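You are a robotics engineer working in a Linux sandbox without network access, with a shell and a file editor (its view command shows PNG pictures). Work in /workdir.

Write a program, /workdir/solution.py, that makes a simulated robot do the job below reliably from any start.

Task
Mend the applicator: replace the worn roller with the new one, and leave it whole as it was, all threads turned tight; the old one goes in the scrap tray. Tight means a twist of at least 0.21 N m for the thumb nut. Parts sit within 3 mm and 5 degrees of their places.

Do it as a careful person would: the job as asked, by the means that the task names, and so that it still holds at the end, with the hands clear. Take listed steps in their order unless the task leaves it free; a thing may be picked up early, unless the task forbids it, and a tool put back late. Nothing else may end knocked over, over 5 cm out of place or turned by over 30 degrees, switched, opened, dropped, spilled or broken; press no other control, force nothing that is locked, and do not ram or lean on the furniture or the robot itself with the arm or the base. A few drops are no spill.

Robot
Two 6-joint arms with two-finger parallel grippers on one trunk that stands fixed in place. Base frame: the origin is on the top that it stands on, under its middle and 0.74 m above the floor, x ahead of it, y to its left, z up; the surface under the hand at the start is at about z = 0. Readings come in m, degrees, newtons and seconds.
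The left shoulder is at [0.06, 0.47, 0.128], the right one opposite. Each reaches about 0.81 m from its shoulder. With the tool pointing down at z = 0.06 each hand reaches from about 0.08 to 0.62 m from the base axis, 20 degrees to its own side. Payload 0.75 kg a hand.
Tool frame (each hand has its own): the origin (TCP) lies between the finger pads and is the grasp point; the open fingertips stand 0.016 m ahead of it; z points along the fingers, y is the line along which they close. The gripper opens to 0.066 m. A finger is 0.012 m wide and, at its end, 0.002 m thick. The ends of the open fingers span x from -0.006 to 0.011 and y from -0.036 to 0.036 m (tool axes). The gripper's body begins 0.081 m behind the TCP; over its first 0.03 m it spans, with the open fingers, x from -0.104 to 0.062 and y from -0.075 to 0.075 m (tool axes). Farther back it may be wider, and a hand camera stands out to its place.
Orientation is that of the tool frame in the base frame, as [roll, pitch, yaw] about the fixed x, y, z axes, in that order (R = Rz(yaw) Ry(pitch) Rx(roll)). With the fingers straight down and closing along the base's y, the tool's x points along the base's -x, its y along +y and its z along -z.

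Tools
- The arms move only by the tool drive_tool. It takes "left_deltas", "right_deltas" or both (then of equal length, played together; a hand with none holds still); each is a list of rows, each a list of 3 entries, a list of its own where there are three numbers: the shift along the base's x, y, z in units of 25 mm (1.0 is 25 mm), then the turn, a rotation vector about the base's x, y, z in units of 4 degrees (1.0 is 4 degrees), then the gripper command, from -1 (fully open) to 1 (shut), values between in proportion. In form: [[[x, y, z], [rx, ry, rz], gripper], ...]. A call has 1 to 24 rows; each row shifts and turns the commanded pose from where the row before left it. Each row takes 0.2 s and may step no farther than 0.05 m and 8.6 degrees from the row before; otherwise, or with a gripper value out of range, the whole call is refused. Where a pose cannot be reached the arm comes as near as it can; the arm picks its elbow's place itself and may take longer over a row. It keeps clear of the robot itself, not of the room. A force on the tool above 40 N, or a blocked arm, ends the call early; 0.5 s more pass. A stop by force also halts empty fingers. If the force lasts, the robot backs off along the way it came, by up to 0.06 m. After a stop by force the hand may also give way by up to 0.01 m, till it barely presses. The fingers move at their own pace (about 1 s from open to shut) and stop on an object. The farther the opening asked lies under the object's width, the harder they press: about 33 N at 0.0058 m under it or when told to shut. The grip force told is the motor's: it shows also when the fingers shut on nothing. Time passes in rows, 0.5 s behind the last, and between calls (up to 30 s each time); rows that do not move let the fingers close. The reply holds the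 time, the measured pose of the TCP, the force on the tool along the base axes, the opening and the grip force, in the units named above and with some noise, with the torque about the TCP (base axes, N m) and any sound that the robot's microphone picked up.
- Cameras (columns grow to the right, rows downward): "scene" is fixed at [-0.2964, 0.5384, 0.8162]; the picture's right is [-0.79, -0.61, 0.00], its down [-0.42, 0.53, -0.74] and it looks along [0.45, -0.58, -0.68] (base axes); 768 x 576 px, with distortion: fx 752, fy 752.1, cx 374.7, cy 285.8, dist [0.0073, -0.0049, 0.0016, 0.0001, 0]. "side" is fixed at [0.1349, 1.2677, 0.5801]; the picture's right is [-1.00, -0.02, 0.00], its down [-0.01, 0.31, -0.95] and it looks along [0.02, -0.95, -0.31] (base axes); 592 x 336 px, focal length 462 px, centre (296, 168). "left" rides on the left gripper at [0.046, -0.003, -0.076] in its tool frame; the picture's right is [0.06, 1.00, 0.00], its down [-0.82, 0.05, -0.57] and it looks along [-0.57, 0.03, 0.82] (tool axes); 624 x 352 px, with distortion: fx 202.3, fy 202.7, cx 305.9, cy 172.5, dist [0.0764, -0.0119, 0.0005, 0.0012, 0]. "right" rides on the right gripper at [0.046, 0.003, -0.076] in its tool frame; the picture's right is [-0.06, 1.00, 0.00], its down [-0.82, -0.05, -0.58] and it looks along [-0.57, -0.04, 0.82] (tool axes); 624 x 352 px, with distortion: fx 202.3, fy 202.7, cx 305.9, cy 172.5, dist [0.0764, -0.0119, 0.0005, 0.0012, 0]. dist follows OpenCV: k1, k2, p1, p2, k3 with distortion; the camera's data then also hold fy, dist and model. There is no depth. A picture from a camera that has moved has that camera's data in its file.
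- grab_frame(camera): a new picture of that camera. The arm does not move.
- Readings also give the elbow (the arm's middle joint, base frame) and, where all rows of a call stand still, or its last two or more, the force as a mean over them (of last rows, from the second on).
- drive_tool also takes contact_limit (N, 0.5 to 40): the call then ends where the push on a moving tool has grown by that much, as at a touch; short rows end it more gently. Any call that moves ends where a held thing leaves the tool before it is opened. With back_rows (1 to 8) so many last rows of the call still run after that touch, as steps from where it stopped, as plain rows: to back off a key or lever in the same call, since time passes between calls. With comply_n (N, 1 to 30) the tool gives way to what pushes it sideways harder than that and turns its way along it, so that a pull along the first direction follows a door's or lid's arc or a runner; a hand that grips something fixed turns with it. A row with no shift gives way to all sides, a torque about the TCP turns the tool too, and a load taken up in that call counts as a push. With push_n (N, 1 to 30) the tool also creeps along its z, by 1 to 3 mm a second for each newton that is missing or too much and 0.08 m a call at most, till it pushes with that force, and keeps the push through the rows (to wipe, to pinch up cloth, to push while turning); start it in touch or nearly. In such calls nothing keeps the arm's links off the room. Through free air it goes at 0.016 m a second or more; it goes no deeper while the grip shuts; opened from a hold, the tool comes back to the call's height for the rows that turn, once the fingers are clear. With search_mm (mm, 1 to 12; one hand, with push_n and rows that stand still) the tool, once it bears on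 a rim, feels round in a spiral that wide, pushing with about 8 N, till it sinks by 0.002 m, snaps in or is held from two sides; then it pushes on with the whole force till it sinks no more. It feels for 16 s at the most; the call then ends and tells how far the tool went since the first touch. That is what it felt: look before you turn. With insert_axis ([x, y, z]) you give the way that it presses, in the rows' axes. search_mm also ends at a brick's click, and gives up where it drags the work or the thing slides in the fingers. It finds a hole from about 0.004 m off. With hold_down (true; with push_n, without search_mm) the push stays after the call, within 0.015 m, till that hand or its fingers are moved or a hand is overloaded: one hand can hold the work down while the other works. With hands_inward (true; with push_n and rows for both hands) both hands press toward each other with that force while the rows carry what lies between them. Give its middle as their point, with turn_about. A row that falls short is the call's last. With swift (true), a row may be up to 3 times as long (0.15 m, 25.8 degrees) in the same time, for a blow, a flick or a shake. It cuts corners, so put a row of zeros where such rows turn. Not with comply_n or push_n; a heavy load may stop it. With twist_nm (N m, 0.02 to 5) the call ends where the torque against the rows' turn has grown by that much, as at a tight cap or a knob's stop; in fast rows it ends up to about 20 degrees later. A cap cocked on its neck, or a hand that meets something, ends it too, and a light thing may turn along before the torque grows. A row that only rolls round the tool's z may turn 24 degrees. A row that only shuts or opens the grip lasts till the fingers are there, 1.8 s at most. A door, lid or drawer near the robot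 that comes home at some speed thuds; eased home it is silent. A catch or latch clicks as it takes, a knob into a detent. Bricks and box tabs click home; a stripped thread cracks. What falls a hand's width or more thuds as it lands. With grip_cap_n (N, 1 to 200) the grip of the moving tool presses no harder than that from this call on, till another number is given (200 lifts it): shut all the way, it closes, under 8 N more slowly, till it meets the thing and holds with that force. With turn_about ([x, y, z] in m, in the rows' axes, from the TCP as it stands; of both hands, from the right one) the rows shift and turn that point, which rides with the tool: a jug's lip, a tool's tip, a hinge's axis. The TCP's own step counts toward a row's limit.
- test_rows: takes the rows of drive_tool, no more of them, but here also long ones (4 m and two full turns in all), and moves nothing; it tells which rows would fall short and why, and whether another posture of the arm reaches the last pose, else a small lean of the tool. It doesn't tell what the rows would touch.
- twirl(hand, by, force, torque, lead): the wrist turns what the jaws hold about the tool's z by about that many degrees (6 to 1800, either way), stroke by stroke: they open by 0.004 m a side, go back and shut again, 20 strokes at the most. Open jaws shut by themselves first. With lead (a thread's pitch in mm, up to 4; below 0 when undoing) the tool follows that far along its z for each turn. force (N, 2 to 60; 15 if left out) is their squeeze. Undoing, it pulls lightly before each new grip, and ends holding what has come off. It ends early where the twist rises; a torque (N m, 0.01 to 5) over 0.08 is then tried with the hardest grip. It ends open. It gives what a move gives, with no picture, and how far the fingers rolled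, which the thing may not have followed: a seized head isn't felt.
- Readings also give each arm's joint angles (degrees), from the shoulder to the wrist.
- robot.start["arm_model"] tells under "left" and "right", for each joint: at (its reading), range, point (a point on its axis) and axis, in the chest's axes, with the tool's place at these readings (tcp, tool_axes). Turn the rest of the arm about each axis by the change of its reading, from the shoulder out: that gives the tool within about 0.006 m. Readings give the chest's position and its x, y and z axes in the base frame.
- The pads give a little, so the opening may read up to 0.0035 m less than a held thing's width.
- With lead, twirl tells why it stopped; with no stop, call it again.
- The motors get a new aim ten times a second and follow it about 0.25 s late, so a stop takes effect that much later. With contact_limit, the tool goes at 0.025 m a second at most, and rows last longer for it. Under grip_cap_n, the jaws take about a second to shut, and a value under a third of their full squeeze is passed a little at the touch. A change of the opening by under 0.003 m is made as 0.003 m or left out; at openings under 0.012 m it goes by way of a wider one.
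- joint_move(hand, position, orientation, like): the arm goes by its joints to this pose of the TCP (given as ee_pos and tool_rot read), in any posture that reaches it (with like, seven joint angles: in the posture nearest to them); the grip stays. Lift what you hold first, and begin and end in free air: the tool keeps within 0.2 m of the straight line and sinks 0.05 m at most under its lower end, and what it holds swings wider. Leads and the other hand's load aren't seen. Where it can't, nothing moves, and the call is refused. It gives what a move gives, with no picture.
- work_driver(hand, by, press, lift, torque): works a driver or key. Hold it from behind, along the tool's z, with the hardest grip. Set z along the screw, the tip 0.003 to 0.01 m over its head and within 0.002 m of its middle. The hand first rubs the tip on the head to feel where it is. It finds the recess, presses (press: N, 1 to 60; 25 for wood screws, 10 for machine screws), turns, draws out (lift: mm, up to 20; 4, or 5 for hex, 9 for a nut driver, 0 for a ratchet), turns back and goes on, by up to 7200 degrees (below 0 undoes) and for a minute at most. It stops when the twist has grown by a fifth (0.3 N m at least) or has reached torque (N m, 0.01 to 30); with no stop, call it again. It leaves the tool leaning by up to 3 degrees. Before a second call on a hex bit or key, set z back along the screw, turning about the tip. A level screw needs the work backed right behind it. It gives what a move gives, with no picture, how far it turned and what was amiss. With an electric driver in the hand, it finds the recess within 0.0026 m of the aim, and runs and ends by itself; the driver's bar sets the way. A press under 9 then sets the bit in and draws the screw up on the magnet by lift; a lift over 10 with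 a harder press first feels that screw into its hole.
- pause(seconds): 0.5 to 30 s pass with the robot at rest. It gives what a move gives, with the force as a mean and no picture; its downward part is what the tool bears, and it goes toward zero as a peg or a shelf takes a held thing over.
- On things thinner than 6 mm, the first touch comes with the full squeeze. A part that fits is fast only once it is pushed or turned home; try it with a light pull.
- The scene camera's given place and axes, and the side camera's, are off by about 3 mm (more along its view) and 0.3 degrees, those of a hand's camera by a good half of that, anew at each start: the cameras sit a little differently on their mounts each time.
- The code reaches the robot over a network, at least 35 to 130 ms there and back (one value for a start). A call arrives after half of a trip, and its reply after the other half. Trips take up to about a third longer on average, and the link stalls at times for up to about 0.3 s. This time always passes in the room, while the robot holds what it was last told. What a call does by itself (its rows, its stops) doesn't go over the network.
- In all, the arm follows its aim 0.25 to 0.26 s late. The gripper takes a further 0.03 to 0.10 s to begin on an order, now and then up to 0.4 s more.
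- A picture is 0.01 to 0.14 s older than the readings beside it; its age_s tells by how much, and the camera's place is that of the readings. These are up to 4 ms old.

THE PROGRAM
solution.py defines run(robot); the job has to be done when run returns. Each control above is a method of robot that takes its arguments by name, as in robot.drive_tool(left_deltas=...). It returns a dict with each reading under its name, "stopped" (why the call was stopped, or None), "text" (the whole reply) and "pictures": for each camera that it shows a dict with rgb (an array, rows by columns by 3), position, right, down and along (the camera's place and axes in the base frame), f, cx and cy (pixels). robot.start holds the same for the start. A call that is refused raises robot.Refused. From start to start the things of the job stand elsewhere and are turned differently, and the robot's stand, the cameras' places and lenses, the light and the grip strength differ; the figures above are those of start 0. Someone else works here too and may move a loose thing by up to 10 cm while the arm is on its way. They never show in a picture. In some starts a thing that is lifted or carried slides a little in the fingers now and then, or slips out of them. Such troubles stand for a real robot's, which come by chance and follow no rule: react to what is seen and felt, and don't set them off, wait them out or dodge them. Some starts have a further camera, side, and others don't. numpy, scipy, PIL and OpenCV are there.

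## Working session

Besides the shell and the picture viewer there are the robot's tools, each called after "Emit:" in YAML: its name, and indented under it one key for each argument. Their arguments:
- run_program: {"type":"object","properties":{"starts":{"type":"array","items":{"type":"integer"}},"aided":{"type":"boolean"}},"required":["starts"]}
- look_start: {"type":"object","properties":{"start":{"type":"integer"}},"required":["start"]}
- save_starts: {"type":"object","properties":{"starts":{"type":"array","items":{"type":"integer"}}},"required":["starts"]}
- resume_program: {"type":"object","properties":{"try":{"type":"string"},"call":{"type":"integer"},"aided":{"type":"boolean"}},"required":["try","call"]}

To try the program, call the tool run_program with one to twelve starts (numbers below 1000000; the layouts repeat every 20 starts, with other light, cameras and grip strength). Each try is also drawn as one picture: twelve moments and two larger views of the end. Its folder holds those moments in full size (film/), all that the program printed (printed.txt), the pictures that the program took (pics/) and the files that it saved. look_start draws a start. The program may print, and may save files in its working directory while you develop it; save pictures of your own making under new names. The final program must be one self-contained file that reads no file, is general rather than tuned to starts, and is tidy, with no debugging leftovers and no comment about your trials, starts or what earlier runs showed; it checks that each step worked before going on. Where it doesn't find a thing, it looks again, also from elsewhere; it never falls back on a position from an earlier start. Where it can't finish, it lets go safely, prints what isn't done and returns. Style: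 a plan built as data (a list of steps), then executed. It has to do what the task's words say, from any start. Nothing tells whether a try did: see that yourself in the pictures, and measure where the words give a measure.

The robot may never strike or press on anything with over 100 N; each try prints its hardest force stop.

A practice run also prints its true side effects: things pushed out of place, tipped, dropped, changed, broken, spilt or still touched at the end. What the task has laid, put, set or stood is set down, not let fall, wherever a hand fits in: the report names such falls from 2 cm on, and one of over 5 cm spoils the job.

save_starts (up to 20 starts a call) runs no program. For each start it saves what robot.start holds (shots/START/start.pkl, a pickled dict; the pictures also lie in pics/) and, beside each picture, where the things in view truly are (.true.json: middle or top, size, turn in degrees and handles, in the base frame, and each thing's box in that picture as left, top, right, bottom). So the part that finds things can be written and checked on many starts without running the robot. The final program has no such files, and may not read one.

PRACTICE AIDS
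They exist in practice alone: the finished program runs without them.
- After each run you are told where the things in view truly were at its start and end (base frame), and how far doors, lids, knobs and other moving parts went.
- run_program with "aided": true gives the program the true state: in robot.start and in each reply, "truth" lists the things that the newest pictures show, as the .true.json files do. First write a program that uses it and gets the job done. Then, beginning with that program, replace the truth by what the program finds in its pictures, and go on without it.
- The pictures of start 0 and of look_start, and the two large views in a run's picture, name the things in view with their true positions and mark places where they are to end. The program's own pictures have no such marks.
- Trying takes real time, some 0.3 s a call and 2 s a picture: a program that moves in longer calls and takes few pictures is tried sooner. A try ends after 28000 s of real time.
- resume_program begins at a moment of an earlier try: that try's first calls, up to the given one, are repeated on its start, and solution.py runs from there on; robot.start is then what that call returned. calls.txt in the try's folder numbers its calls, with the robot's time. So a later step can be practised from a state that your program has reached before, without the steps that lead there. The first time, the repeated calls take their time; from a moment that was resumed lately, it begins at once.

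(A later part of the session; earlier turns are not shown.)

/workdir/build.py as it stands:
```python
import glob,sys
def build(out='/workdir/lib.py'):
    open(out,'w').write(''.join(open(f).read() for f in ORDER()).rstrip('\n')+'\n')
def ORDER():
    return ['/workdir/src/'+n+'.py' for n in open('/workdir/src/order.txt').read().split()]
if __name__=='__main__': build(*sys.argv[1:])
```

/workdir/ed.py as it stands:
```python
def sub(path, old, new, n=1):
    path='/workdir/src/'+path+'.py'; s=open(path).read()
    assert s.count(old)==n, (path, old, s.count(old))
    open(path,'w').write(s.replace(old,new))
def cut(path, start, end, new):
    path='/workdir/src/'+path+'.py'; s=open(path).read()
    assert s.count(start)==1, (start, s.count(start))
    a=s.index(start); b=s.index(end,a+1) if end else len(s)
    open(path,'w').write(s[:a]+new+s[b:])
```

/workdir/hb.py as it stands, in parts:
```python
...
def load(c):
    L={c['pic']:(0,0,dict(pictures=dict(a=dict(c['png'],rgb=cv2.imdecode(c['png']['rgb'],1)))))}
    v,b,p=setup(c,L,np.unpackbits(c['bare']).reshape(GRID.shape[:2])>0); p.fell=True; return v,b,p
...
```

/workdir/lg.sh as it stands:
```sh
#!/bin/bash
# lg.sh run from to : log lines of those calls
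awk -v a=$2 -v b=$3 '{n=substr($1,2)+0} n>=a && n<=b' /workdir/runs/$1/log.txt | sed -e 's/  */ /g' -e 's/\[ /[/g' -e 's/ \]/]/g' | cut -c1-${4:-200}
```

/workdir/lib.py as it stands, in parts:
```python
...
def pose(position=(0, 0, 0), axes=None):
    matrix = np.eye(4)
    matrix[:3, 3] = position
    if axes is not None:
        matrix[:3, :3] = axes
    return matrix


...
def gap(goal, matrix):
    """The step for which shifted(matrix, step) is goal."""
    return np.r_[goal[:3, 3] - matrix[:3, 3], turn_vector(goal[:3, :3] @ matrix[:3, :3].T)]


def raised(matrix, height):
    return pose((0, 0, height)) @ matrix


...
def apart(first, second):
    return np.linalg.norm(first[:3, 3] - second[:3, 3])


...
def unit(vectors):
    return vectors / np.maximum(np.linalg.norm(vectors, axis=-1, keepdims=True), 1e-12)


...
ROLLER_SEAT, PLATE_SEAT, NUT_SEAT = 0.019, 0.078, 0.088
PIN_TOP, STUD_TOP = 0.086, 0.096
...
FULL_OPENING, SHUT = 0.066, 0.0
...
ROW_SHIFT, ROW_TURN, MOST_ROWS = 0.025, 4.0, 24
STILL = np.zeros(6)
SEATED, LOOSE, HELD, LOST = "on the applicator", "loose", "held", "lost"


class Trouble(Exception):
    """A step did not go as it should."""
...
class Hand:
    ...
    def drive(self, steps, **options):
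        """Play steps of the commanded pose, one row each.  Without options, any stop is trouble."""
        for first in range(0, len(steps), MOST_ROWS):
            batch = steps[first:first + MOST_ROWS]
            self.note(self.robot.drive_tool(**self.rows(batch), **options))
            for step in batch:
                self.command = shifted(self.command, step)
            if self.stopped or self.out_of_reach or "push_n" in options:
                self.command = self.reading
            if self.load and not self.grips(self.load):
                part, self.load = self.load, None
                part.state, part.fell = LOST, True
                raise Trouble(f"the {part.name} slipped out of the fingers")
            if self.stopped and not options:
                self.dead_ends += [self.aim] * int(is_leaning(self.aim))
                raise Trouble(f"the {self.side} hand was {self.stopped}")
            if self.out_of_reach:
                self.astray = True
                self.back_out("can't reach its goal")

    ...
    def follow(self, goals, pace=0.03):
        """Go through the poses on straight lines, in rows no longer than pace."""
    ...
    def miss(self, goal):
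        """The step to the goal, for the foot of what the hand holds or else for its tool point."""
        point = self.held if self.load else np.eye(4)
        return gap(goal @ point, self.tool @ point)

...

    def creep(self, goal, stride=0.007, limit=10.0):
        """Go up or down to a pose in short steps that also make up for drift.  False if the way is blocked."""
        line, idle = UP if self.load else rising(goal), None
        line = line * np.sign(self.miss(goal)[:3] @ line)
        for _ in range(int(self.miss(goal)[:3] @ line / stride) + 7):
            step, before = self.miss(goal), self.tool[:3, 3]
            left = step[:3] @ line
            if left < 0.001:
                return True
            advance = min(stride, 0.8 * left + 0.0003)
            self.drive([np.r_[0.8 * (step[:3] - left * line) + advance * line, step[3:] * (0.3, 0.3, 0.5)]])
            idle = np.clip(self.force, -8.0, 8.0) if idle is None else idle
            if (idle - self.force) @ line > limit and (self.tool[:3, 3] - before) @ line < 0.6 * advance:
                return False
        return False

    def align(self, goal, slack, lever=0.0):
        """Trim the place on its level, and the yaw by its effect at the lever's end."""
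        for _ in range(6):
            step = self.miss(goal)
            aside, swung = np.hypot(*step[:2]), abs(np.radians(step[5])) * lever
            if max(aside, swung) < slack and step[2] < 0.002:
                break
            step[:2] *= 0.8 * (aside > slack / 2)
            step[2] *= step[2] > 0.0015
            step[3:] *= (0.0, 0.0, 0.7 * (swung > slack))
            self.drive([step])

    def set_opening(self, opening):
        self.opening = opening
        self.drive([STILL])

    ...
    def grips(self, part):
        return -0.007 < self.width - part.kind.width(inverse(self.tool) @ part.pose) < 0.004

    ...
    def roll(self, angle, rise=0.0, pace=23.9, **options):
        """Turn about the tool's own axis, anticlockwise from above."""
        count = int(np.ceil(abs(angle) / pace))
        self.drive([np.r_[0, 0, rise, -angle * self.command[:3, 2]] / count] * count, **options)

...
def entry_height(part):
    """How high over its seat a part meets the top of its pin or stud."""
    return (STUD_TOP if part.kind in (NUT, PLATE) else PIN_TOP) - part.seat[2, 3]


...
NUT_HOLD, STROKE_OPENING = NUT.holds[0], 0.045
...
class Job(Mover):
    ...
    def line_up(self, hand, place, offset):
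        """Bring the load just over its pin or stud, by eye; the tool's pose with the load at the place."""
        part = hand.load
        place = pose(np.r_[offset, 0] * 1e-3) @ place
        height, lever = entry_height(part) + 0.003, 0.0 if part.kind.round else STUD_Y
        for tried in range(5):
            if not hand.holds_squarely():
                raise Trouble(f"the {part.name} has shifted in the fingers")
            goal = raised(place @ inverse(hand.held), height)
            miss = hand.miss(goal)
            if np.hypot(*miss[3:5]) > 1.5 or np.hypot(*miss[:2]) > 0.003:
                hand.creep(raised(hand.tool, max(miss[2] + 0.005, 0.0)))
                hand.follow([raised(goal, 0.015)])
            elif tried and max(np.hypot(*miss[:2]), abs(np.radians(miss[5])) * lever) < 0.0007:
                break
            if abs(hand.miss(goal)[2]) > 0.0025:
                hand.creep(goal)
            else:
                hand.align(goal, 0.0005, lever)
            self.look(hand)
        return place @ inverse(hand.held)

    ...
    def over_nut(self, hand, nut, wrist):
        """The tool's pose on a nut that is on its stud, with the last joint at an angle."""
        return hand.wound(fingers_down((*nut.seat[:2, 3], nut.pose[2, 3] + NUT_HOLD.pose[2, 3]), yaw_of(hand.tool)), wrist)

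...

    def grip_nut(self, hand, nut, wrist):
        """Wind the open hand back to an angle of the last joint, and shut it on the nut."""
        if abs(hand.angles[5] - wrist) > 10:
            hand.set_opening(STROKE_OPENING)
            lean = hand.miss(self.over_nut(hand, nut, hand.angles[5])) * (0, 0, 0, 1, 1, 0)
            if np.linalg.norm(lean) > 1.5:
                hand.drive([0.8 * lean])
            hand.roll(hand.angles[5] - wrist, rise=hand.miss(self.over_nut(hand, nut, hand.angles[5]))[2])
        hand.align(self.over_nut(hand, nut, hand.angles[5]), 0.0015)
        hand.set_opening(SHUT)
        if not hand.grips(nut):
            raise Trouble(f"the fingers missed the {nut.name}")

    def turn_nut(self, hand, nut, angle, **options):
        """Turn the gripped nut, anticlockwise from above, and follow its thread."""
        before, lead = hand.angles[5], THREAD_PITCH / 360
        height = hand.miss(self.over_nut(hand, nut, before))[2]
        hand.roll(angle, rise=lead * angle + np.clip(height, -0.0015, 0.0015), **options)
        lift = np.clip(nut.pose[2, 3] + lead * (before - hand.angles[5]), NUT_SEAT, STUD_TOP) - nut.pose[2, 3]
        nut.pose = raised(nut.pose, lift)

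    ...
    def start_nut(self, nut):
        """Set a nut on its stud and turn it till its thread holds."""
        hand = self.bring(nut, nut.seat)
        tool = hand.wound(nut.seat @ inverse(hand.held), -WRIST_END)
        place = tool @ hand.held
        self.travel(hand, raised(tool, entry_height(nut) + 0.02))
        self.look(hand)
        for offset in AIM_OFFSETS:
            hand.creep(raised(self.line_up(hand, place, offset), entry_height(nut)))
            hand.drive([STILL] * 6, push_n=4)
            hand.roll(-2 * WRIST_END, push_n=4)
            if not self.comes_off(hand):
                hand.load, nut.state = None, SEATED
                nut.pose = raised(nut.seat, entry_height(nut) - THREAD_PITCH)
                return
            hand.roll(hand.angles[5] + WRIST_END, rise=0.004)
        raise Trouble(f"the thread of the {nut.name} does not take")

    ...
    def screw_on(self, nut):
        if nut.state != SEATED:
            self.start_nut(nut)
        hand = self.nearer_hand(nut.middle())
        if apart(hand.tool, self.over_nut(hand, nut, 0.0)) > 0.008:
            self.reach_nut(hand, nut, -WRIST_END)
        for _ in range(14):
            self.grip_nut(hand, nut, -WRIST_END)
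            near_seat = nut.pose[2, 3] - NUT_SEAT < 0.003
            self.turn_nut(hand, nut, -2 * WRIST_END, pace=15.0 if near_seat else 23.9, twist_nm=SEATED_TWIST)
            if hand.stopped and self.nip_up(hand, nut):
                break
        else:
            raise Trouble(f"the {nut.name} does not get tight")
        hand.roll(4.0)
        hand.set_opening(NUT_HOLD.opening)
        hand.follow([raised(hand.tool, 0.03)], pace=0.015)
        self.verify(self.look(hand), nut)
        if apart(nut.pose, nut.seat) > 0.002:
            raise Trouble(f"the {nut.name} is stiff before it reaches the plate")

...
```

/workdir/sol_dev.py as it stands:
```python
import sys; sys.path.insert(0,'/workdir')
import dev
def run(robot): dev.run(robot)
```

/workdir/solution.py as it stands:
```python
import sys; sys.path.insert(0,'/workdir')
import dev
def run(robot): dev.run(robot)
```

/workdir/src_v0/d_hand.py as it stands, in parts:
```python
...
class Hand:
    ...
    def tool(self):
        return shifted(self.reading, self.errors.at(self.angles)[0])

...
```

```bash
cd /workdir && ./lg.sh 019_start106 300 372 230
```

```text
[304 390] align 6 miss [0.1 -1. -2. 1.2 -0.6 0.2]
[305 390] sight r True 203 0.89 jump [-0.1 -0. 0.1 0. 0. 0.]
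[305 390] load True 286 0.99 ag 0.93 foot [0.3 -0.1 15.5] axis [0.7 -0.2] d [0. 0. -0. 0. 0. 0.] | true [180 -149 106] d [-0.1 0.1 0.1] tilt 1.4/1 yaw -0.08/-90.0
[311 396] align 6 miss [0.7 0.7 0.1 1.3 -0.6 0.1]
[312 396] sight r True 210 0.90 jump [-0. -0.1 0.2 -0. 0. -0.]
[312 396] load True 292 0.98 ag 0.95 foot [0.2 -0.1 15.6] axis [0.7 -0.1] d [-0.1 -0. 0.1 0. -0. -0.] | true [179 -150 104] d [0.3 -0.6 0.] tilt 1.4/2 yaw -0.00/-90.0
[319 402] creep False 7 miss [-0.6 -0.8 -1.6 -0.4 0.2 0.1] r tool [181.5 -148.5 94.2] yaw 90 lean 0.5 q6 -20 lag [1. -0.4 -1.4] w 0.0398 F [-0.5 0. 11.7] T -0.04
[322 402] sight r True 610 0.95 jump [-0.6 -0.3 -0.5 -0.1 -0.2 0.1]
[322 402] confirm side plate True 320 1.00 ag 0.95 at [181.2 -149.1 78.] d [0.2 0.5 -0. 0. -0. -0.] | true [181 -149 83] d [-0.8 -0.5 -0.] tilt 0.0/0 yaw 0.13/-90.0
[322 402] === 8 screw the first thumb nut on tight (cpu 47)
[322 402] reach_for first nut r use 0 cost 0.0 open 0.053 lean 0 askew 0 tilt 0
[324 413] travel miss [1.1 1.2 -2. 0.2 -0.3 -0.4] r tool [282.1 -373.4 62.8] yaw -83 lean 0.3 q6 107 lag [1. 1.3 -2.] w 0.0527 F [1. 1.3 2.9] T -0.01
[325 413] sight r False 15 1.00 jump [0. 0. 0. 0. 0. 0.]
[325 413] confirm first nut True 82 1.00 ag 0.98 at [282.7 -370.8 2.1] d [-0.5 1.3 0.3 0. 0. -0.] | true [281 -372 9] d [0.6 0.8 2.1] tilt 0.0/0 yaw -100.0
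[329 417] creep True 3 miss [0.8 -0.5 -0.1 0.1 -0.1 -0.6] r tool [281.9 -370.3 22.7] yaw -83 lean 0.2 q6 108 lag [0.2 -0.6 0.7] w 0.0527 F [2.7 1. 1.4] T 0.03
[330 417] sight r False 13 0.76 jump [0. 0. 0. 0. 0. 0.]
[330 417] confirm first nut True 92 0.86 ag 0.76 at [282.6 -371. 1.3] d [-0.1 -0.2 -0.8 0. 0. -0.] | true [281 -372 9] d [0.5 0.6 1.3] tilt 0.0/0 yaw -100.0
[330 417] creep True 0 miss [0.7 -0.7 -0.9 0.1 -0.1 -0.6] r tool [281.9 -370.3 22.7] yaw -83 lean 0.2 q6 108 lag [0.2 -0.6 0.7] w 0.0527 F [2.7 1. 1.4] T 0.03
[331 419] take first nut foot [-0.7 0. 20.5] axis [-0.1 -0.] r tool [281.1 -370.5 21.8] yaw -83 lean 0.2 q6 108 lag [1. -0.4 1.6] w 0.0281 F [0.6 0.6 3.4] T 0.03
[334 421] creep True 3 miss [0.5 -0. -0.6 0.4 -0.7 0.2] r tool [280.9 -370.3 30.4] yaw -83 lean 1.0 q6 108 lag [5.8 2.3 6.9] w 0.0281 F [0. -0.3 -3.2] T 0.0
[336 431] travel miss [-1.1 0.1 -3. 0.4 0. -0.2] r tool [182.5 -265.3 139.6] yaw -136 lean 0.5 q6 -165 lag [-1.2 0.1 -3.1] w 0.0281 F [-0.4 -0.1 2.7] T -0.02
[337 431] sight r True 184 0.87 jump [-0.2 0.3 -0.3 0.2 0. 0.1]
[337 431] load True 58 0.97 ag 0.95 foot [-0.7 -0.1 21.3] axis [0.1 0.] d [-0.1 -0.1 0.8 0. -0.2 -0.] | true [181 -266 126] d [-0.3 -0. 0.9] tilt 0.4/1 yaw -152.0
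[340 435] creep True 3 miss [0.9 0.3 -0.7 0.1 -0.3 0.1] r tool [180.6 -265.6 121.] yaw -136 lean 0.3 q6 -165 lag [-1.1 -0.8 -3.] w 0.0281 F [0.6 -0.1 1.8] T 0.01
[341 435] sight r True 186 0.91 jump [0. -0.1 0. 0. -0. 0.]
[341 435] load True 58 0.94 ag 0.94 foot [-0.7 -0.1 21.3] axis [-0. 0.] d [0.1 -0. -0. 0. 0.1 -0.] | true [179 -267 109] d [-0.1 0.4 -0.3] tilt 0.2/1 yaw -153.0
[347 440] align 6 miss [0.4 0.5 1.3 0.3 -0.3 -0.2]
[348 440] sight r True 190 0.91 jump [0.1 0.1 -0. 0.1 -0. -0.]
[348 440] load True 57 0.92 ag 0.93 foot [1. -0.1 21.5] axis [1.3 0.] d [1.6 0. 0.2 -0. -1.3 -0.] | true [180 -265 106] d [0.8 -0.2 0.5] tilt 1.7/2 yaw -162.0
[350 442] creep True 2 miss [-1.6 -0.4 -2.1 0.4 -0.3 0.3] r tool [183. -265.1 127.6] yaw -136 lean 1.0 q6 -165 lag [0.5 1.5 4.4] w 0.0277 F [-0.6 -2.1 -2.6] T -0.03
[355 446] creep True 4 miss [-0.4 -0.9 -0.2 -0.1 0.1 0.2] r tool [180.2 -266. 120.6] yaw -136 lean 1.4 q6 -164 lag [-0.7 -1.6 -1.8] w 0.0277 F [-0.1 0.2 1.5] T -0.03
[356 446] sight r True 187 0.86 jump [-0.2 -0.1 -0.1 -0. 0. -0.]
[356 446] load True 59 0.95 ag 0.94 foot [0.8 -0.1 21.5] axis [1.4 0.] d [-0.1 -0. 0. -0. -0.1 -0.] | true [179 -266 107] d [0.9 0.5 1.] tilt 0.1/1 yaw -162.0
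[357 448] creep True 1 miss [-0.1 -0.5 -0.6 -0.2 0.1 0.2] r tool [180. -266.3 118.1] yaw -136 lean 1.6 q6 -164 lag [-0.7 -2. -2.1] w 0.0275 F [3.6 3.7 4.8] T 0.0
[361 455] pull False 2 r tool [180.5 -266.1 116.2] yaw -106 lean 1.4 q6 166 lag [0.1 0. -0.1] w 0.0275 F [3.7 3.5 -0.5] T 0.0
[365 461] align 2 miss [0.5 1.4 0. -0.6 0.8 -1.]
[367 467] turn nut z 93.6 r tool [181.3 -265.3 114.4] yaw -104 lean 0.2 q6 164 lag [3.1 3.7 3.9] w 0.0293 F [-0.3 -0.6 2.2] T 0.06 
[371 476] turn nut z 92.5 r tool [181.5 -263. 113.3] yaw -104 lean 0.6 q6 164 lag [2.9 1.3 2.8] w 0.0292 F [-0.1 1.4 -0.2] T 0.02 
```

```bash
cd /workdir && ls runs/018_start107 | head; grep -n "" runs/018_start107/calls.txt | sed -n 168,215p | cut -c1-220; grep -h -A1 "take worn roller" runs/019*/log.txt | grep creep | sed -e 's/  */ /g' | cut -c1-200
```

```text
calls.txt
film
film.png
pics
printed.txt
solution.py
168:168 265.0 s drive_tool
169:169 265.1 s grab_frame
170:170 268.4 s drive_tool
171:171 268.5 s grab_frame
172:172 270.4 s drive_tool
173:173 271.3 s drive_tool
174:174 272.1 s drive_tool
175:175 272.9 s drive_tool
176:176 273.8 s drive_tool
177:177 274.6 s drive_tool
178:178 274.7 s grab_frame
179:179 277.5 s drive_tool
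180:180 278.3 s drive_tool
181:181 279.1 s drive_tool
182:182 280.0 s drive_tool
183:183 280.8 s drive_tool
184:184 281.6 s drive_tool
185:185 282.5 s drive_tool
186:186 283.3 s drive_tool
187:187 284.1 s drive_tool
188:188 285.0 s drive_tool
189:189 291.0 s drive_tool
190:190 291.1 s grab_frame
191:191 293.2 s drive_tool
192:192 294.0 s drive_tool
193:193 294.9 s drive_tool
194:194 295.7 s drive_tool
195:195 296.5 s drive_tool
196:196 297.4 s drive_tool
197:197 298.6 s drive_tool
198:198 299.8 s drive_tool
199:199 300.0 s grab_frame
200:200 305.5 s drive_tool
201:201 309.2 s drive_tool
202:202 309.3 s grab_frame
203:203 310.9 s drive_tool
204:204 311.8 s drive_tool
205:205 312.6 s drive_tool
206:206 313.5 s drive_tool
207:207 314.3 s drive_tool
208:208 314.4 s grab_frame
209:209 317.1 s drive_tool
210:210 317.9 s drive_tool
211:211 318.8 s drive_tool
212:212 319.6 s drive_tool
213:213 320.5 s drive_tool
214:214 321.3 s drive_tool
215:215 322.1 s drive_tool
[178 259] creep True 9 miss [-2.9 0.3 -0. 0. 0.3 0.4] r tool [ 177.5 -215.4 136.5] yaw 55 lean 0.2 q6 11 lag [ 1.8 4.1 11.7] w 0.041 F [ 0.9 0.4 -3.4] T 0.0
[208 295] creep True 4 miss [ 0.8 1.9 -1.3 -0.8 -0.1 -0.1] l tool [92.1 57.7 49.9] yaw 36 lean 0.8 q6 -122 lag [ 1.1 -6.4 13.9] w 0.041 F [-0.2 1.9 -2.8] T -0.01
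[192 270] creep True 10 miss [-1.1 0.8 0.4 0.1 -0.1 0.2] r tool [ 183.3 -209.8 136. ] yaw 59 lean 0.2 q6 6 lag [ 3. 2.7 10.4] w 0.041 F [-0.1 0.9 -4.8] T -0.02
[219 305] creep True 3 miss [ 0.4 0.4 0.2 -1. -0.5 -0.3] l tool [200.2 85.5 49.6] yaw -66 lean 1.2 q6 -1 lag [ 2. -4.8 10.8] w 0.0405 F [-1.3 2.2 -2.4] T -0.01
[190 288] creep True 9 miss [-0.9 -0.1 0.6 0.2 -0.2 -0.1] r tool [ 180.5 -218.6 135.9] yaw 57 lean 0.4 q6 6 lag [ 2.5 2.5 10.5] w 0.041 F [ 0.5 0.8 -4.1] T -0.01
[219 328] creep True 3 miss [-0.7 -0.1 -0.8 -0.8 -0.5 0.3] l tool [248.7 61.4 51.8] yaw -43 lean 1.4 q6 -23 lag [ 2.2 -5. 12.3] w 0.0398 F [-1.3 2.7 -1.7] T 0.02
[185 268] creep True 9 miss [-0.2 -0.8 0.6 0.2 -0. 0.3] r tool [ 184.7 -204.8 137.1] yaw 53 lean 0.1 q6 9 lag [1.4 3.3 9.9] w 0.0406 F [ 0.3 1.2 -4.2] T 0.03
[210 301] creep True 3 miss [ 0.1 -0.6 -1.3 -1.2 -0.3 0.1] l tool [165.6 70.5 49.1] yaw -78 lean 1.1 q6 10 lag [ 2.9 -6.1 12.6] w 0.041 F [-1.2 2.7 -2.3] T -0.03
[179 267] creep True 10 miss [-0. -0.9 -2.8 -0.3 0.1 0. ] r tool [ 136.4 -210. 138.7] yaw 59 lean 0.3 q6 18 lag [ 0.2 -0. 6.4] w 0.0411 F [ 0.7 2.9 -2.6] T 0.0
[209 304] creep True 6 miss [-0.7 -0.2 0.9 -0.6 -0.3 -0.1] l tool [225.9 73.8 49.6] yaw -64 lean 1.0 q6 -3 lag [ 1.6 -5. 18.5] w 0.0409 F [ 0.9 -1.4 -3.3] T -0.01
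[186 277] creep True 9 miss [-2.1 -0.1 0.4 0.2 0.1 0.2] r tool [ 184.8 -213. 135.4] yaw 64 lean 0.2 q6 2 lag [0.7 4.1 9.2] w 0.041 F [ 0.3 0.5 -4.8] T -0.02
[215 312] creep True 3 miss [-0.2 0.4 -0.1 -1. -0.2 0.1] l tool [152.3 71. 50.4] yaw -72 lean 1.1 q6 -4 lag [ 0.9 -6.5 11.8] w 0.041 F [-0.4 2.3 -2.2] T 0.0
[172 263] creep True 9 miss [-0.4 -0.8 0.5 0.1 -0. 0.2] r tool [ 178. -213.7 135.4] yaw 60 lean 0.3 q6 4 lag [ 1.3 2.6 11.2] w 0.0412 F [ 1. 0.3 -3.7] T 0.01
[198 299] creep True 3 miss [-0.7 1.3 -1.3 -0.5 -0.4 0.1] l tool [260.4 59.4 53.1] yaw -49 lean 1.0 q6 -19 lag [ 2.2 -4.6 12.1] w 0.04 F [-0.6 3.6 -2.2] T 0.0
[181 255] creep True 9 miss [-0.9 -0.2 0.5 0.2 0.1 -0. ] r tool [ 137. -208.5 136.3] yaw 58 lean 0.1 q6 18 lag [ 2.1 4.1 10.4] w 0.041 F [-0.3 0. -3.7] T -0.03
[210 289] creep True 6 miss [ 0.1 0.1 0.9 -0.8 -0.3 -0.1] l tool [226. 74.8 51.1] yaw -61 lean 0.5 q6 -12 lag [ 2.6 -6. 17.2] w 0.0399 F [ 1.5 -2.2 -2.6] T 0.02
```

```bash
cd /workdir && sed -n 165,235p runs/018_start110/calls.txt | awk '{printf "%s:%s:%s  ", $1,$2,substr($4,1,5)}'; echo; python3 - <<'E'
import json,glob
for f in sorted(glob.glob('runs/018_start110/pics/*.json')):
    n=int(f.split('/')[-1][:3])
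    if 160<n<240:
        j=json.load(open(f)); print(f.split('/')[-1],[round(x*1e3) for x in j['position']],[round(x,2) for x in j['along']])
E
./lg.sh 019_start110 176 200 200
```

```text
165:250.8:drive  166:251.7:drive  167:253.5:drive  168:254.5:drive  169:254.6:grab_  170:258.5:drive  171:258.6:grab_  172:261.9:drive  173:262.1:grab_  174:264.1:drive  175:264.9:drive  176:265.8:drive  177:266.6:drive  178:267.4:drive  179:267.5:grab_  180:269.9:drive  181:270.7:drive  182:271.6:drive  183:272.4:drive  184:273.2:drive  185:274.0:drive  186:274.8:drive  187:275.6:drive  188:276.5:drive  189:277.3:drive  190:281.2:drive  191:281.3:grab_  192:283.9:drive  193:284.7:drive  194:285.5:drive  195:286.3:drive  196:287.1:drive  197:287.9:drive  198:288.8:drive  199:289.6:drive  200:290.4:drive  201:291.2:drive  202:292.0:drive  203:292.9:drive  204:294.9:drive  205:295.7:drive  206:296.6:drive  207:297.4:drive  208:298.2:drive  209:299.0:drive  210:299.8:drive  211:301.4:drive  212:303.6:joint  213:307.3:drive  214:307.4:grab_  215:309.2:drive  216:310.0:drive  217:310.8:drive  218:311.6:drive  219:312.4:drive  220:312.6:grab_  221:314.3:drive  222:315.1:drive  223:316.9:drive  224:317.7:drive  225:318.5:drive  226:319.4:drive  227:322.5:drive  228:322.6:grab_  229:324.7:drive  230:325.9:drive  231:326.7:drive  232:327.6:drive  233:328.5:drive  234:329.3:drive  235:330.1:drive  
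163_right.json [222, -449, 177] [0.39, 0.42, -0.82]
174_right.json [216, -453, 128] [0.39, 0.43, -0.81]
176_right.json [122, -188, 204] [0.05, 0.58, -0.81]
180_right.json [123, -190, 170] [0.04, 0.59, -0.81]
190_right.json [-20, -202, 163] [-0.25, 0.52, -0.81]
201_right.json [-17, -209, 114] [-0.29, 0.56, -0.78]
203_right.json [121, -246, 218] [0.04, 0.58, -0.82]
205_right.json [103, -241, 188] [0.27, 0.52, -0.81]
212_right.json [106, -244, 137] [0.27, 0.53, -0.8]
225_right.json [230, 38, 185] [-0.24, 0.52, -0.82]
[179 267] creep True 10 miss [-0. -0.9 -2.8 -0.3 0.1 0.] r tool [136.4 -210. 138.7] yaw 59 lean 0.3 q6 18 lag [0.2 -0. 6.4] w 0.0411 F [0.7 2.9 -2.6] T 0.0
[179 267] stopover ([224.0, 72.0, 0.0], 0, 0) cpu 0.4
[180 270] travel miss [0.6 2.7 8.1 1. -0.2 -0.5] r tool [223.5 69.2 109.3] yaw 121 lean 1.1 q6 -45 lag [0.6 2.7 8.3] w 0.0411 F [-3.2 -11.1 -3.1] T 0.06
[181 270] sight r True 101 0.85 jump [1.2 1.2 6.8 0.8 -0.1 0.1]
[181 270] load True 132 0.94 ag 0.78 foot [-1.1 -0.2 42.5] axis [0.6 0.1] d [-0.9 -0.2 0.1 0.1 -0.6 -0.] | true [217 72 97] d [0.6 0.1 4.7] tilt 0.5/1 yaw -28.0
[181 270] bare True [224. 72. 0.] 0
[184 274] creep True 2 miss [-0.3 0.9 0.8 0.8 -0. 0.4] r tool [224.5 71.1 46.7] yaw 120 lean 1.4 q6 -44 lag [-1.8 2.3 8.4] w 0.0411 F [1.3 3.6 7.2] T -0.03
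[188 278] creep False 4 miss [-0.5 -1.5 -23.8 -0.3 0.2 0.] r tool [224.5 72.6 46.3] yaw 120 lean 0.5 q6 -44 lag [-2.9 1.8 -3.4] w 0.0411 F [0.1 -1.3 15.4] T -0.11
[192 278] sight r True 93 0.79 jump [0.5 0.1 0.2 0. 0. -0.1]
[192 278] confirm worn roller True 125 0.83 ag 0.89 at [224.8 73.4 3.8] d [0.3 -0.2 3.8 -0. 0. 0.] | true [216 73 28] d [2. 1.4 3.8] tilt 0.0/0 yaw -29.0
[192 278] reach_for worn roller l use 0 cost 0.0 open 0.064 lean 0 askew 0 tilt 0
[193 286] travel miss [-5.9 -2.6 -1.1 0.2 -0.5 -0.5] r tool [255.9 -359.3 251.1] yaw 1 lean 0.5 q6 32 lag [-5.9 -2.6 -1.] w 0.0641 F [3.9 2.8 3.1] T 0.01
[194 290] travel miss [-0.9 0.6 1.3 -0.3 -0.3 -0.3] l tool [225.8 72.8 99.5] yaw -64 lean 0.4 q6 -3 lag [-0.9 0.6 1.3] w 0.066 F [0.7 -1.5 3.2] T 0.02
[195 290] sight l True 287 0.84 jump [9.1 -3. -3. 0.1 -1. 0.1]
[195 290] confirm worn roller True 118 0.84 ag 0.94 at [224.5 73.5 0.1] d [-0.3 0.1 -3.7 0. 0.1 0.] | true [216 73 28] d [1.7 1.5 0.1] tilt 0.1/0 yaw -29.0
[200 295] creep True 4 miss [-0.1 0.3 -0.9 0. -0.3 0.1] l tool [224.7 73.2 45.] yaw -65 lean 0.3 q6 -3 lag [1.3 -0.2 1.3] w 0.066 F [0.2 -0.4 2.5] T -0.02
```

```bash
cd /workdir && PYTHONPATH=. python3 - <<'E'
from ed import *
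sub('d_hand','''            if self.stopped or self.out_of_reach or "push_n" in options:
                self.command = self.reading
''','''            if self.stopped or self.out_of_reach:
                self.command = self.reading
            elif "push_n" in options:
                self.command = raised(self.command, self.reading[2, 3] - self.command[2, 3])
''')
sub('d_hand','''    def creep(self, goal, stride=0.007, limit=10.0):
''','''    def tempered(self, step):
        """A correction, cut short so that a hand that is held sideways doesn't pull harder and harder."""
        lag = gap(self.command, self.reading)[:2] + step[:2]
        return step - np.r_[lag - unit(lag) * min(np.linalg.norm(lag), MOST_LAG), 0, 0, 0, 0]

    def creep(self, goal, stride=0.007, limit=10.0):
''')
sub('d_hand','''        for _ in range(int(self.miss(goal)[:3] @ line / stride) + 7):''','''        for _ in range(int(self.miss(goal)[:3] @ line / stride) + 8):''')
sub('d_hand','''            self.drive([np.r_[0.8 * (step[:3] - left * line) + advance * line, step[3:] * (0.3, 0.3, 0.5)]])
            idle = np.clip(self.force, -8.0, 8.0) if idle is None else idle
            if (idle - self.force) @ line > limit and (self.tool[:3, 3] - before) @ line < 0.6 * advance:
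                return False
        return False
''','''            trim = self.tempered(np.r_[0.8 * (step[:3] - left * line), step[3:] * (0.3, 0.3, 0.5)])
            self.drive([trim + np.r_[advance * line, 0, 0, 0]])
            idle = np.clip(self.force, -FRICTION, FRICTION) if idle is None else idle
            if (idle - self.force) @ line > limit and (self.tool[:3, 3] - before) @ line < 0.6 * advance:
                return False
        return self.miss(goal)[:3] @ line < 0.003
''')
sub('d_hand','''            step[3:] *= (0.0, 0.0, 0.7 * (swung > slack))
            self.drive([step])''','''            step[3:] *= (0.0, 0.0, 0.7 * (swung > slack))
            self.drive([self.tempered(step)])''')
sub('d_hand','''STILL = np.zeros(6)
''','''STILL = np.zeros(6)
MOST_LAG = 0.011                        # how far beside its command the joints' friction can hold a free hand
FRICTION = np.array([8.0, 8.0, 5.0])    # N that it can add to the force reading
''')
sub('g_job','entry_height(part) + 0.003, 0.0 if','entry_height(part) + 0.006, 0.0 if')
sub('g_job','''            hand.creep(raised(self.line_up(hand, place, offset), entry_height(nut)))
''','''            hand.creep(raised(self.line_up(hand, place, offset), entry_height(nut) + 0.0015), stride=0.003, limit=5.0)
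''')
cut('g_job','    def grip_nut(self','    def turn_nut','''    def grip_nut(self, hand, nut, wrist):
        """Wind the open hand back to an angle of the last joint, well above the plate, and shut it on the nut."""
        if abs(hand.angles[5] - wrist) > 10:
            hand.set_opening(STROKE_OPENING)
            clear = raised(self.over_nut(hand, nut, hand.angles[5]), STUD_TOP - nut.pose[2, 3])
            if np.hypot(*hand.miss(clear)[3:5]) > 1.5:
                hand.drive([hand.miss(clear) * (0, 0, 0, 0.8, 0.8, 0)])
            if hand.miss(clear)[2] > 0.002:
                hand.creep(clear)
            hand.roll(hand.angles[5] - wrist)
            if abs(hand.miss(self.over_nut(hand, nut, hand.angles[5]))[2]) > 0.002:
                hand.creep(self.over_nut(hand, nut, hand.angles[5]), stride=0.005)
        hand.align(self.over_nut(hand, nut, hand.angles[5]), 0.0015)
        hand.set_opening(SHUT)
        if not hand.grips(nut):
            raise Trouble(f"the fingers missed the {nut.name}")

''')
sub('g_job','''        if apart(nut.pose, nut.seat) > 0.002:''','''        if nut.pose[2, 3] - NUT_SEAT > 0.0035:''')
E
python3 build.py && cat fake.py | head -120
```

```text
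"""dev only: crude stand-in robot (no physics) for logic tests."""
import pickle, json, glob, sys, os, numpy as np, cv2
from lib import *
import lib
T_=TINT_MEAN.astype(float); tot=3.15*np.exp(T_[:,0]); S=tot-.15; G=(S+2*T_[:,2]*tot)/3; RB=S-G
COL=np.c_[(RB+T_[:,1]*tot)/2,G,(RB-T_[:,1]*tot)/2]*[170,160,130]
class Refused(Exception): pass
class Fake:
    Refused=Refused
    def __init__(s,n,drop=None):
        s.s0=pickle.load(open(f'/workdir/shots/{n}/start.pkl','rb')); s.t=0; s.drop=drop
        T=[x for f in glob.glob(f'/workdir/shots/{n}/pics/*.true.json') for x in json.load(open(f))['things'] if 'centre' in x]
        get=lambda name:[x for x in T if x['name']==name and (name!='roller' or x['centre'][2]<.04)]
        W=pose((*get('side plate')[0]['centre'][:2],0)); s.frame=Body(FRAME,W)
        tr=get('scrap tray'); tr=upright((*tr[0]['centre'][:2],0),tr[0]['yaw']+90) if tr else pose((.2,.215,0))
        s.parts=[Part('side plate',PLATE,W@pose((0,0,PLATE_SEAT))),Part('thumb nut',NUT,W@pose((0,-STUD_Y,NUT_SEAT))),Part('thumb nut',NUT,W@pose((0,STUD_Y,NUT_SEAT))),
          Part('worn roller',WORN_ROLLER,W@pose((0,-PIN_Y,ROLLER_SEAT))),Part('roller',ROLLER,W@pose((0,PIN_Y,ROLLER_SEAT))),Part('roller',ROLLER,pose((*get('roller')[0]['centre'][:2],0))),Part('scrap tray',TRAY,tr)]
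        for p in s.parts: p.turns=-15. if p.kind is NUT else None
        s.fixed=[Body(TRUNK,pose())]+[Body(ARM_BASE,pose((.06,y,0))) for y in(.47,-.47)]+[Body([block('brown',0,.2,(0,.2),(-.6,.6))],pose((.41,0,0)))]
        s.h={}
        for side in('left','right'):
            h=s.h[side]=type('H',(),{})(); h.chain=Chain(s.s0,side); h.w=.066; h.load=None; h.T=0; h.F=0
            h.read=h.cmd=pose(s.s0[side+'_ee_pos'],Rotation.from_euler('xyz',s.s0[side+'_tool_rot'],degrees=True).as_matrix())
            h.mount=inverse(h.read)@stated_pose(s.s0['pictures'][side]); h.off=np.random.default_rng(n).normal(size=6)*[1,.5,.5,1.5,1.5,1.5]
        s.start=dict(s.s0,**s.reply(('left','right')))
    def true(s,h): return h.chain.place(h.chain.solve(h.read)+h.off)[0]
    def render(s,cam):
        pic=dict(s.s0['pictures'][cam]); L=Lens(pic); h=s.h.get(cam)
        C=s.true(h)@h.mount if h else stated_pose(pic)
        px=np.mgrid[0:L.size[0],0:L.size[1]].transpose(2,1,0).reshape(-1,2)
        key='rays'+cam
        if key not in s.__dict__: s.__dict__[key]=L.rays(px)
        rays=s.__dict__[key]@C[:3,:3].T
        d,t,o=cast([s.frame]+s.parts+s.fixed,C[:3,3],rays); sp=C[:3,3]+rays*d[:,None]
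        t[(o<0)&((sp[:,0]<-.15)|(d>3))]=TINT_NUMBER['dark']
        im=COL[t].reshape(L.size[1],L.size[0],3).astype(np.float32)
        if h:
            h.width=h.w
            for side in(-1,1): cv2.fillPoly(im,[np.rint(16*L.project(carry(inverse(h.mount),Hand.finger(h,side,np.arange(0,6,.125))))).astype(np.int32)],COL[TINT_NUMBER['dark']].tolist(),shift=4)
        pic['rgb']=np.clip(cv2.GaussianBlur(im,(0,0),.7)+np.random.normal(0,1.5,im.shape),0,255).astype(np.uint8); return pic
    def reply(s,cams=(),stopped=None):
        r=dict(stopped=stopped,text='',clock=round(s.t,1),pictures={c:s.render(c) for c in cams})
        if len(cams)==2: r['pictures']['scene']=s.s0['pictures']['scene']
        r['truth']=[dict(name=p.name,centre=carry(p.pose,(0,0,p.kind.size[2]/2)),yaw=round(yaw_of(p.pose),1),tilt=round(tilt_of(p.pose),1)) for p in s.parts]
        for k,h in s.h.items():
            q=np.insert(h.chain.solve(h.read)*h.chain.signs,2,0)
            r.update({k+'_ee_pos':h.read[:3,3],k+'_tool_rot':Rotation.from_matrix(h.read[:3,:3]).as_euler('xyz',degrees=True),k+'_joint angles':q,k+'_width':round(h.w,4),k+'_force':[0,0,round(h.F,1)],k+'_wrist_torque':[0,0,round(h.T,2)]})
        return r
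    def test_rows(s,left_deltas=None,right_deltas=None):
        assert 0<len(left_deltas or right_deltas)<=24; s.t+=.1; return dict(stopped=None,text='every row is in reach',pictures={})
    def grab_frame(s,camera): return s.reply((camera,))
    def joint_move(s,hand,position,orientation,like):
        h=s.h[hand]; h.read=h.cmd=pose(position,Rotation.from_euler('xyz',orientation,degrees=True).as_matrix()); s.t+=3; return s.reply()
    def drive_tool(s,left_deltas=None,right_deltas=None,twist_nm=None,push_n=None):
        side='left' if left_deltas else 'right'; h=s.h[side]; rows=left_deltas or right_deltas; s.t+=.6; stopped=None
        assert 0<len(rows)<=24
        for sh,tu,g in rows:
            st=np.r_[np.array(sh)*.025,np.array(tu)*4]; s.t+=.2; roll=abs(unit(st[3:])@h.cmd[:3,2])>.999
            assert np.linalg.norm(st[:3])<=.05 and np.linalg.norm(st[3:])<=(24 if roll else 8.6) and abs(g)<=1,st
            want=(1-g)*.033; T=s.true(h)
            w0=h.w
            if h.load and want>h.w:
                p=h.load; h.load=None; s.t+=.5
                if p.kind is PLATE and 30<tilt_of(p.pose)<150: p.pose=upright(p.pose[:3,3]*(1,1,0),yaw_of(p.pose))
            if push_n and not h.load and s.parts[0].distance(carry(T,(0,0,.02)))<.002: s.parts[0].pose=pose(st[:3])@s.parts[0].pose
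            if not h.load:
                h.w=want
                for p in s.parts[:-1]:
                    c=carry(inverse(T)@p.pose,p.kind.middle); wd=p.kind.width(inverse(T)@p.pose)
                    if want<wd and p.distance(carry(T,[(0,0,.004),(0,0,.013)])).min()<0 and w0>wd:
                        h.load=p; h.w=wd-.002; s.t+=.8
                        if p.turns is None: p.pose=pose(-c[1]*T[:3,1])@p.pose
                        h.held=inverse(T)@p.pose
            q0=h.chain.solve(h.read); h.cmd=h.read=shifted(h.cmd,st); h.F=h.T=0; q=h.chain.solve(h.read); p=h.load
            if abs(q[5]-q0[5])>60 or abs(q[5])>175.5 or q[2]<5: print('!! FAKE joint trouble',q0.round(),q.round())
            if p and p.kind is NUT and p.turns is None and push_n and abs(p.pose[2,3]-STUD_TOP)<.003: p.turns=2180.; p.pose=pose((*s.frame.pose[:2,3]+(0,np.sign(p.pose[1,3]+.15)*STUD_Y),0))
            if p and p.turns is not None:
                p.turns+=q0[5]-q[5]; p.pose=pose((*p.pose[:2,3],NUT_SEAT+max(p.turns,0)/360*THREAD_PITCH)); h.T=max(0,-p.turns*.022)*(q[5]>q0[5])
                dz=s.true(h)[2,3]-(p.pose[2,3]-h.held[2,3]*-1)
                dz=(s.true(h)@h.held)[2,3]-p.pose[2,3]
                if p.turns>2180.5: p.turns=None; h.held=inverse(s.true(h))@p.pose
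                elif dz>.002: h.read=raised(h.read,.002-dz); h.F=-3600*(dz-.002)
                if twist_nm and h.T>twist_nm: stopped='the torque grew'; p.turns=-6; h.T=.13; break
            elif p:
                p.pose=s.true(h)@h.held
                fl=.004*lies_in(p,s.parts[-1])
                lo=p.points()[:,2].min()
                if lo<fl: h.F=3600*(fl-lo); h.read=raised(h.read,fl-lo); p.pose=s.true(h)@h.held
                if s.drop and s.drop(s,h,p): h.load=None; h.w=0; stopped='the thing left the tool'; break
            pts=carry(s.true(h),gripper_points(h.w))
            for b in [s.frame]+s.parts+s.fixed:
                if b is not p and b.distance(pts).min()<-.003: print('!! FAKE touch',getattr(b,'name','fixed'),side,(s.true(h)[:3,3]*1e3).round(),round(b.distance(pts).min()*1e3))
        if push_n or stopped: h.cmd=h.read
        return s.reply(stopped=stopped)
if __name__=='__main__':
    import dev
    d='/tmp/f'+sys.argv[1]; os.system(f'rm -rf {d}; mkdir {d}'); os.chdir(d)
    for n in sys.argv[1:]: dev.run(Fake(int(n)),save=False)
```

```bash
cd /workdir && PYTHONPATH=. python3 - <<'E'
from ed import *
cut('g_job','    def grip_nut(self','    def turn_nut','''    def grip_nut(self, hand, nut, wrist):
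        """Wind the open hand back to an angle of the last joint, well above the plate, and shut it on the nut."""
        if abs(hand.angles[5] - wrist) > 10:
            hand.set_opening(STROKE_OPENING)
            hand.follow([raised(self.over_nut(hand, nut, hand.angles[5]), 0.012)])
            hand.roll(hand.angles[5] - wrist)
            hand.creep(self.over_nut(hand, nut, hand.angles[5]))
        hand.align(self.over_nut(hand, nut, hand.angles[5]), 0.0015)
        hand.set_opening(SHUT)
        if not hand.grips(nut):
            raise Trouble(f"the fingers missed the {nut.name}")

''')
E
python3 build.py && (python3 fake.py 3 | tail -5 &  python3 fake.py 10 | tail -5; wait); cp sol_dev.py solution.py
```

```text
!! FAKE touch fixed right [130. -35. 123.] -15
!! FAKE touch fixed right [130. -35. 123.] -14
!! FAKE touch fixed right [130. -35. 111.] -16
!! FAKE touch fixed right [130. -35. 111.] -11
[446 582] DONE cpu 158
[451 586] DONE cpu 165
```

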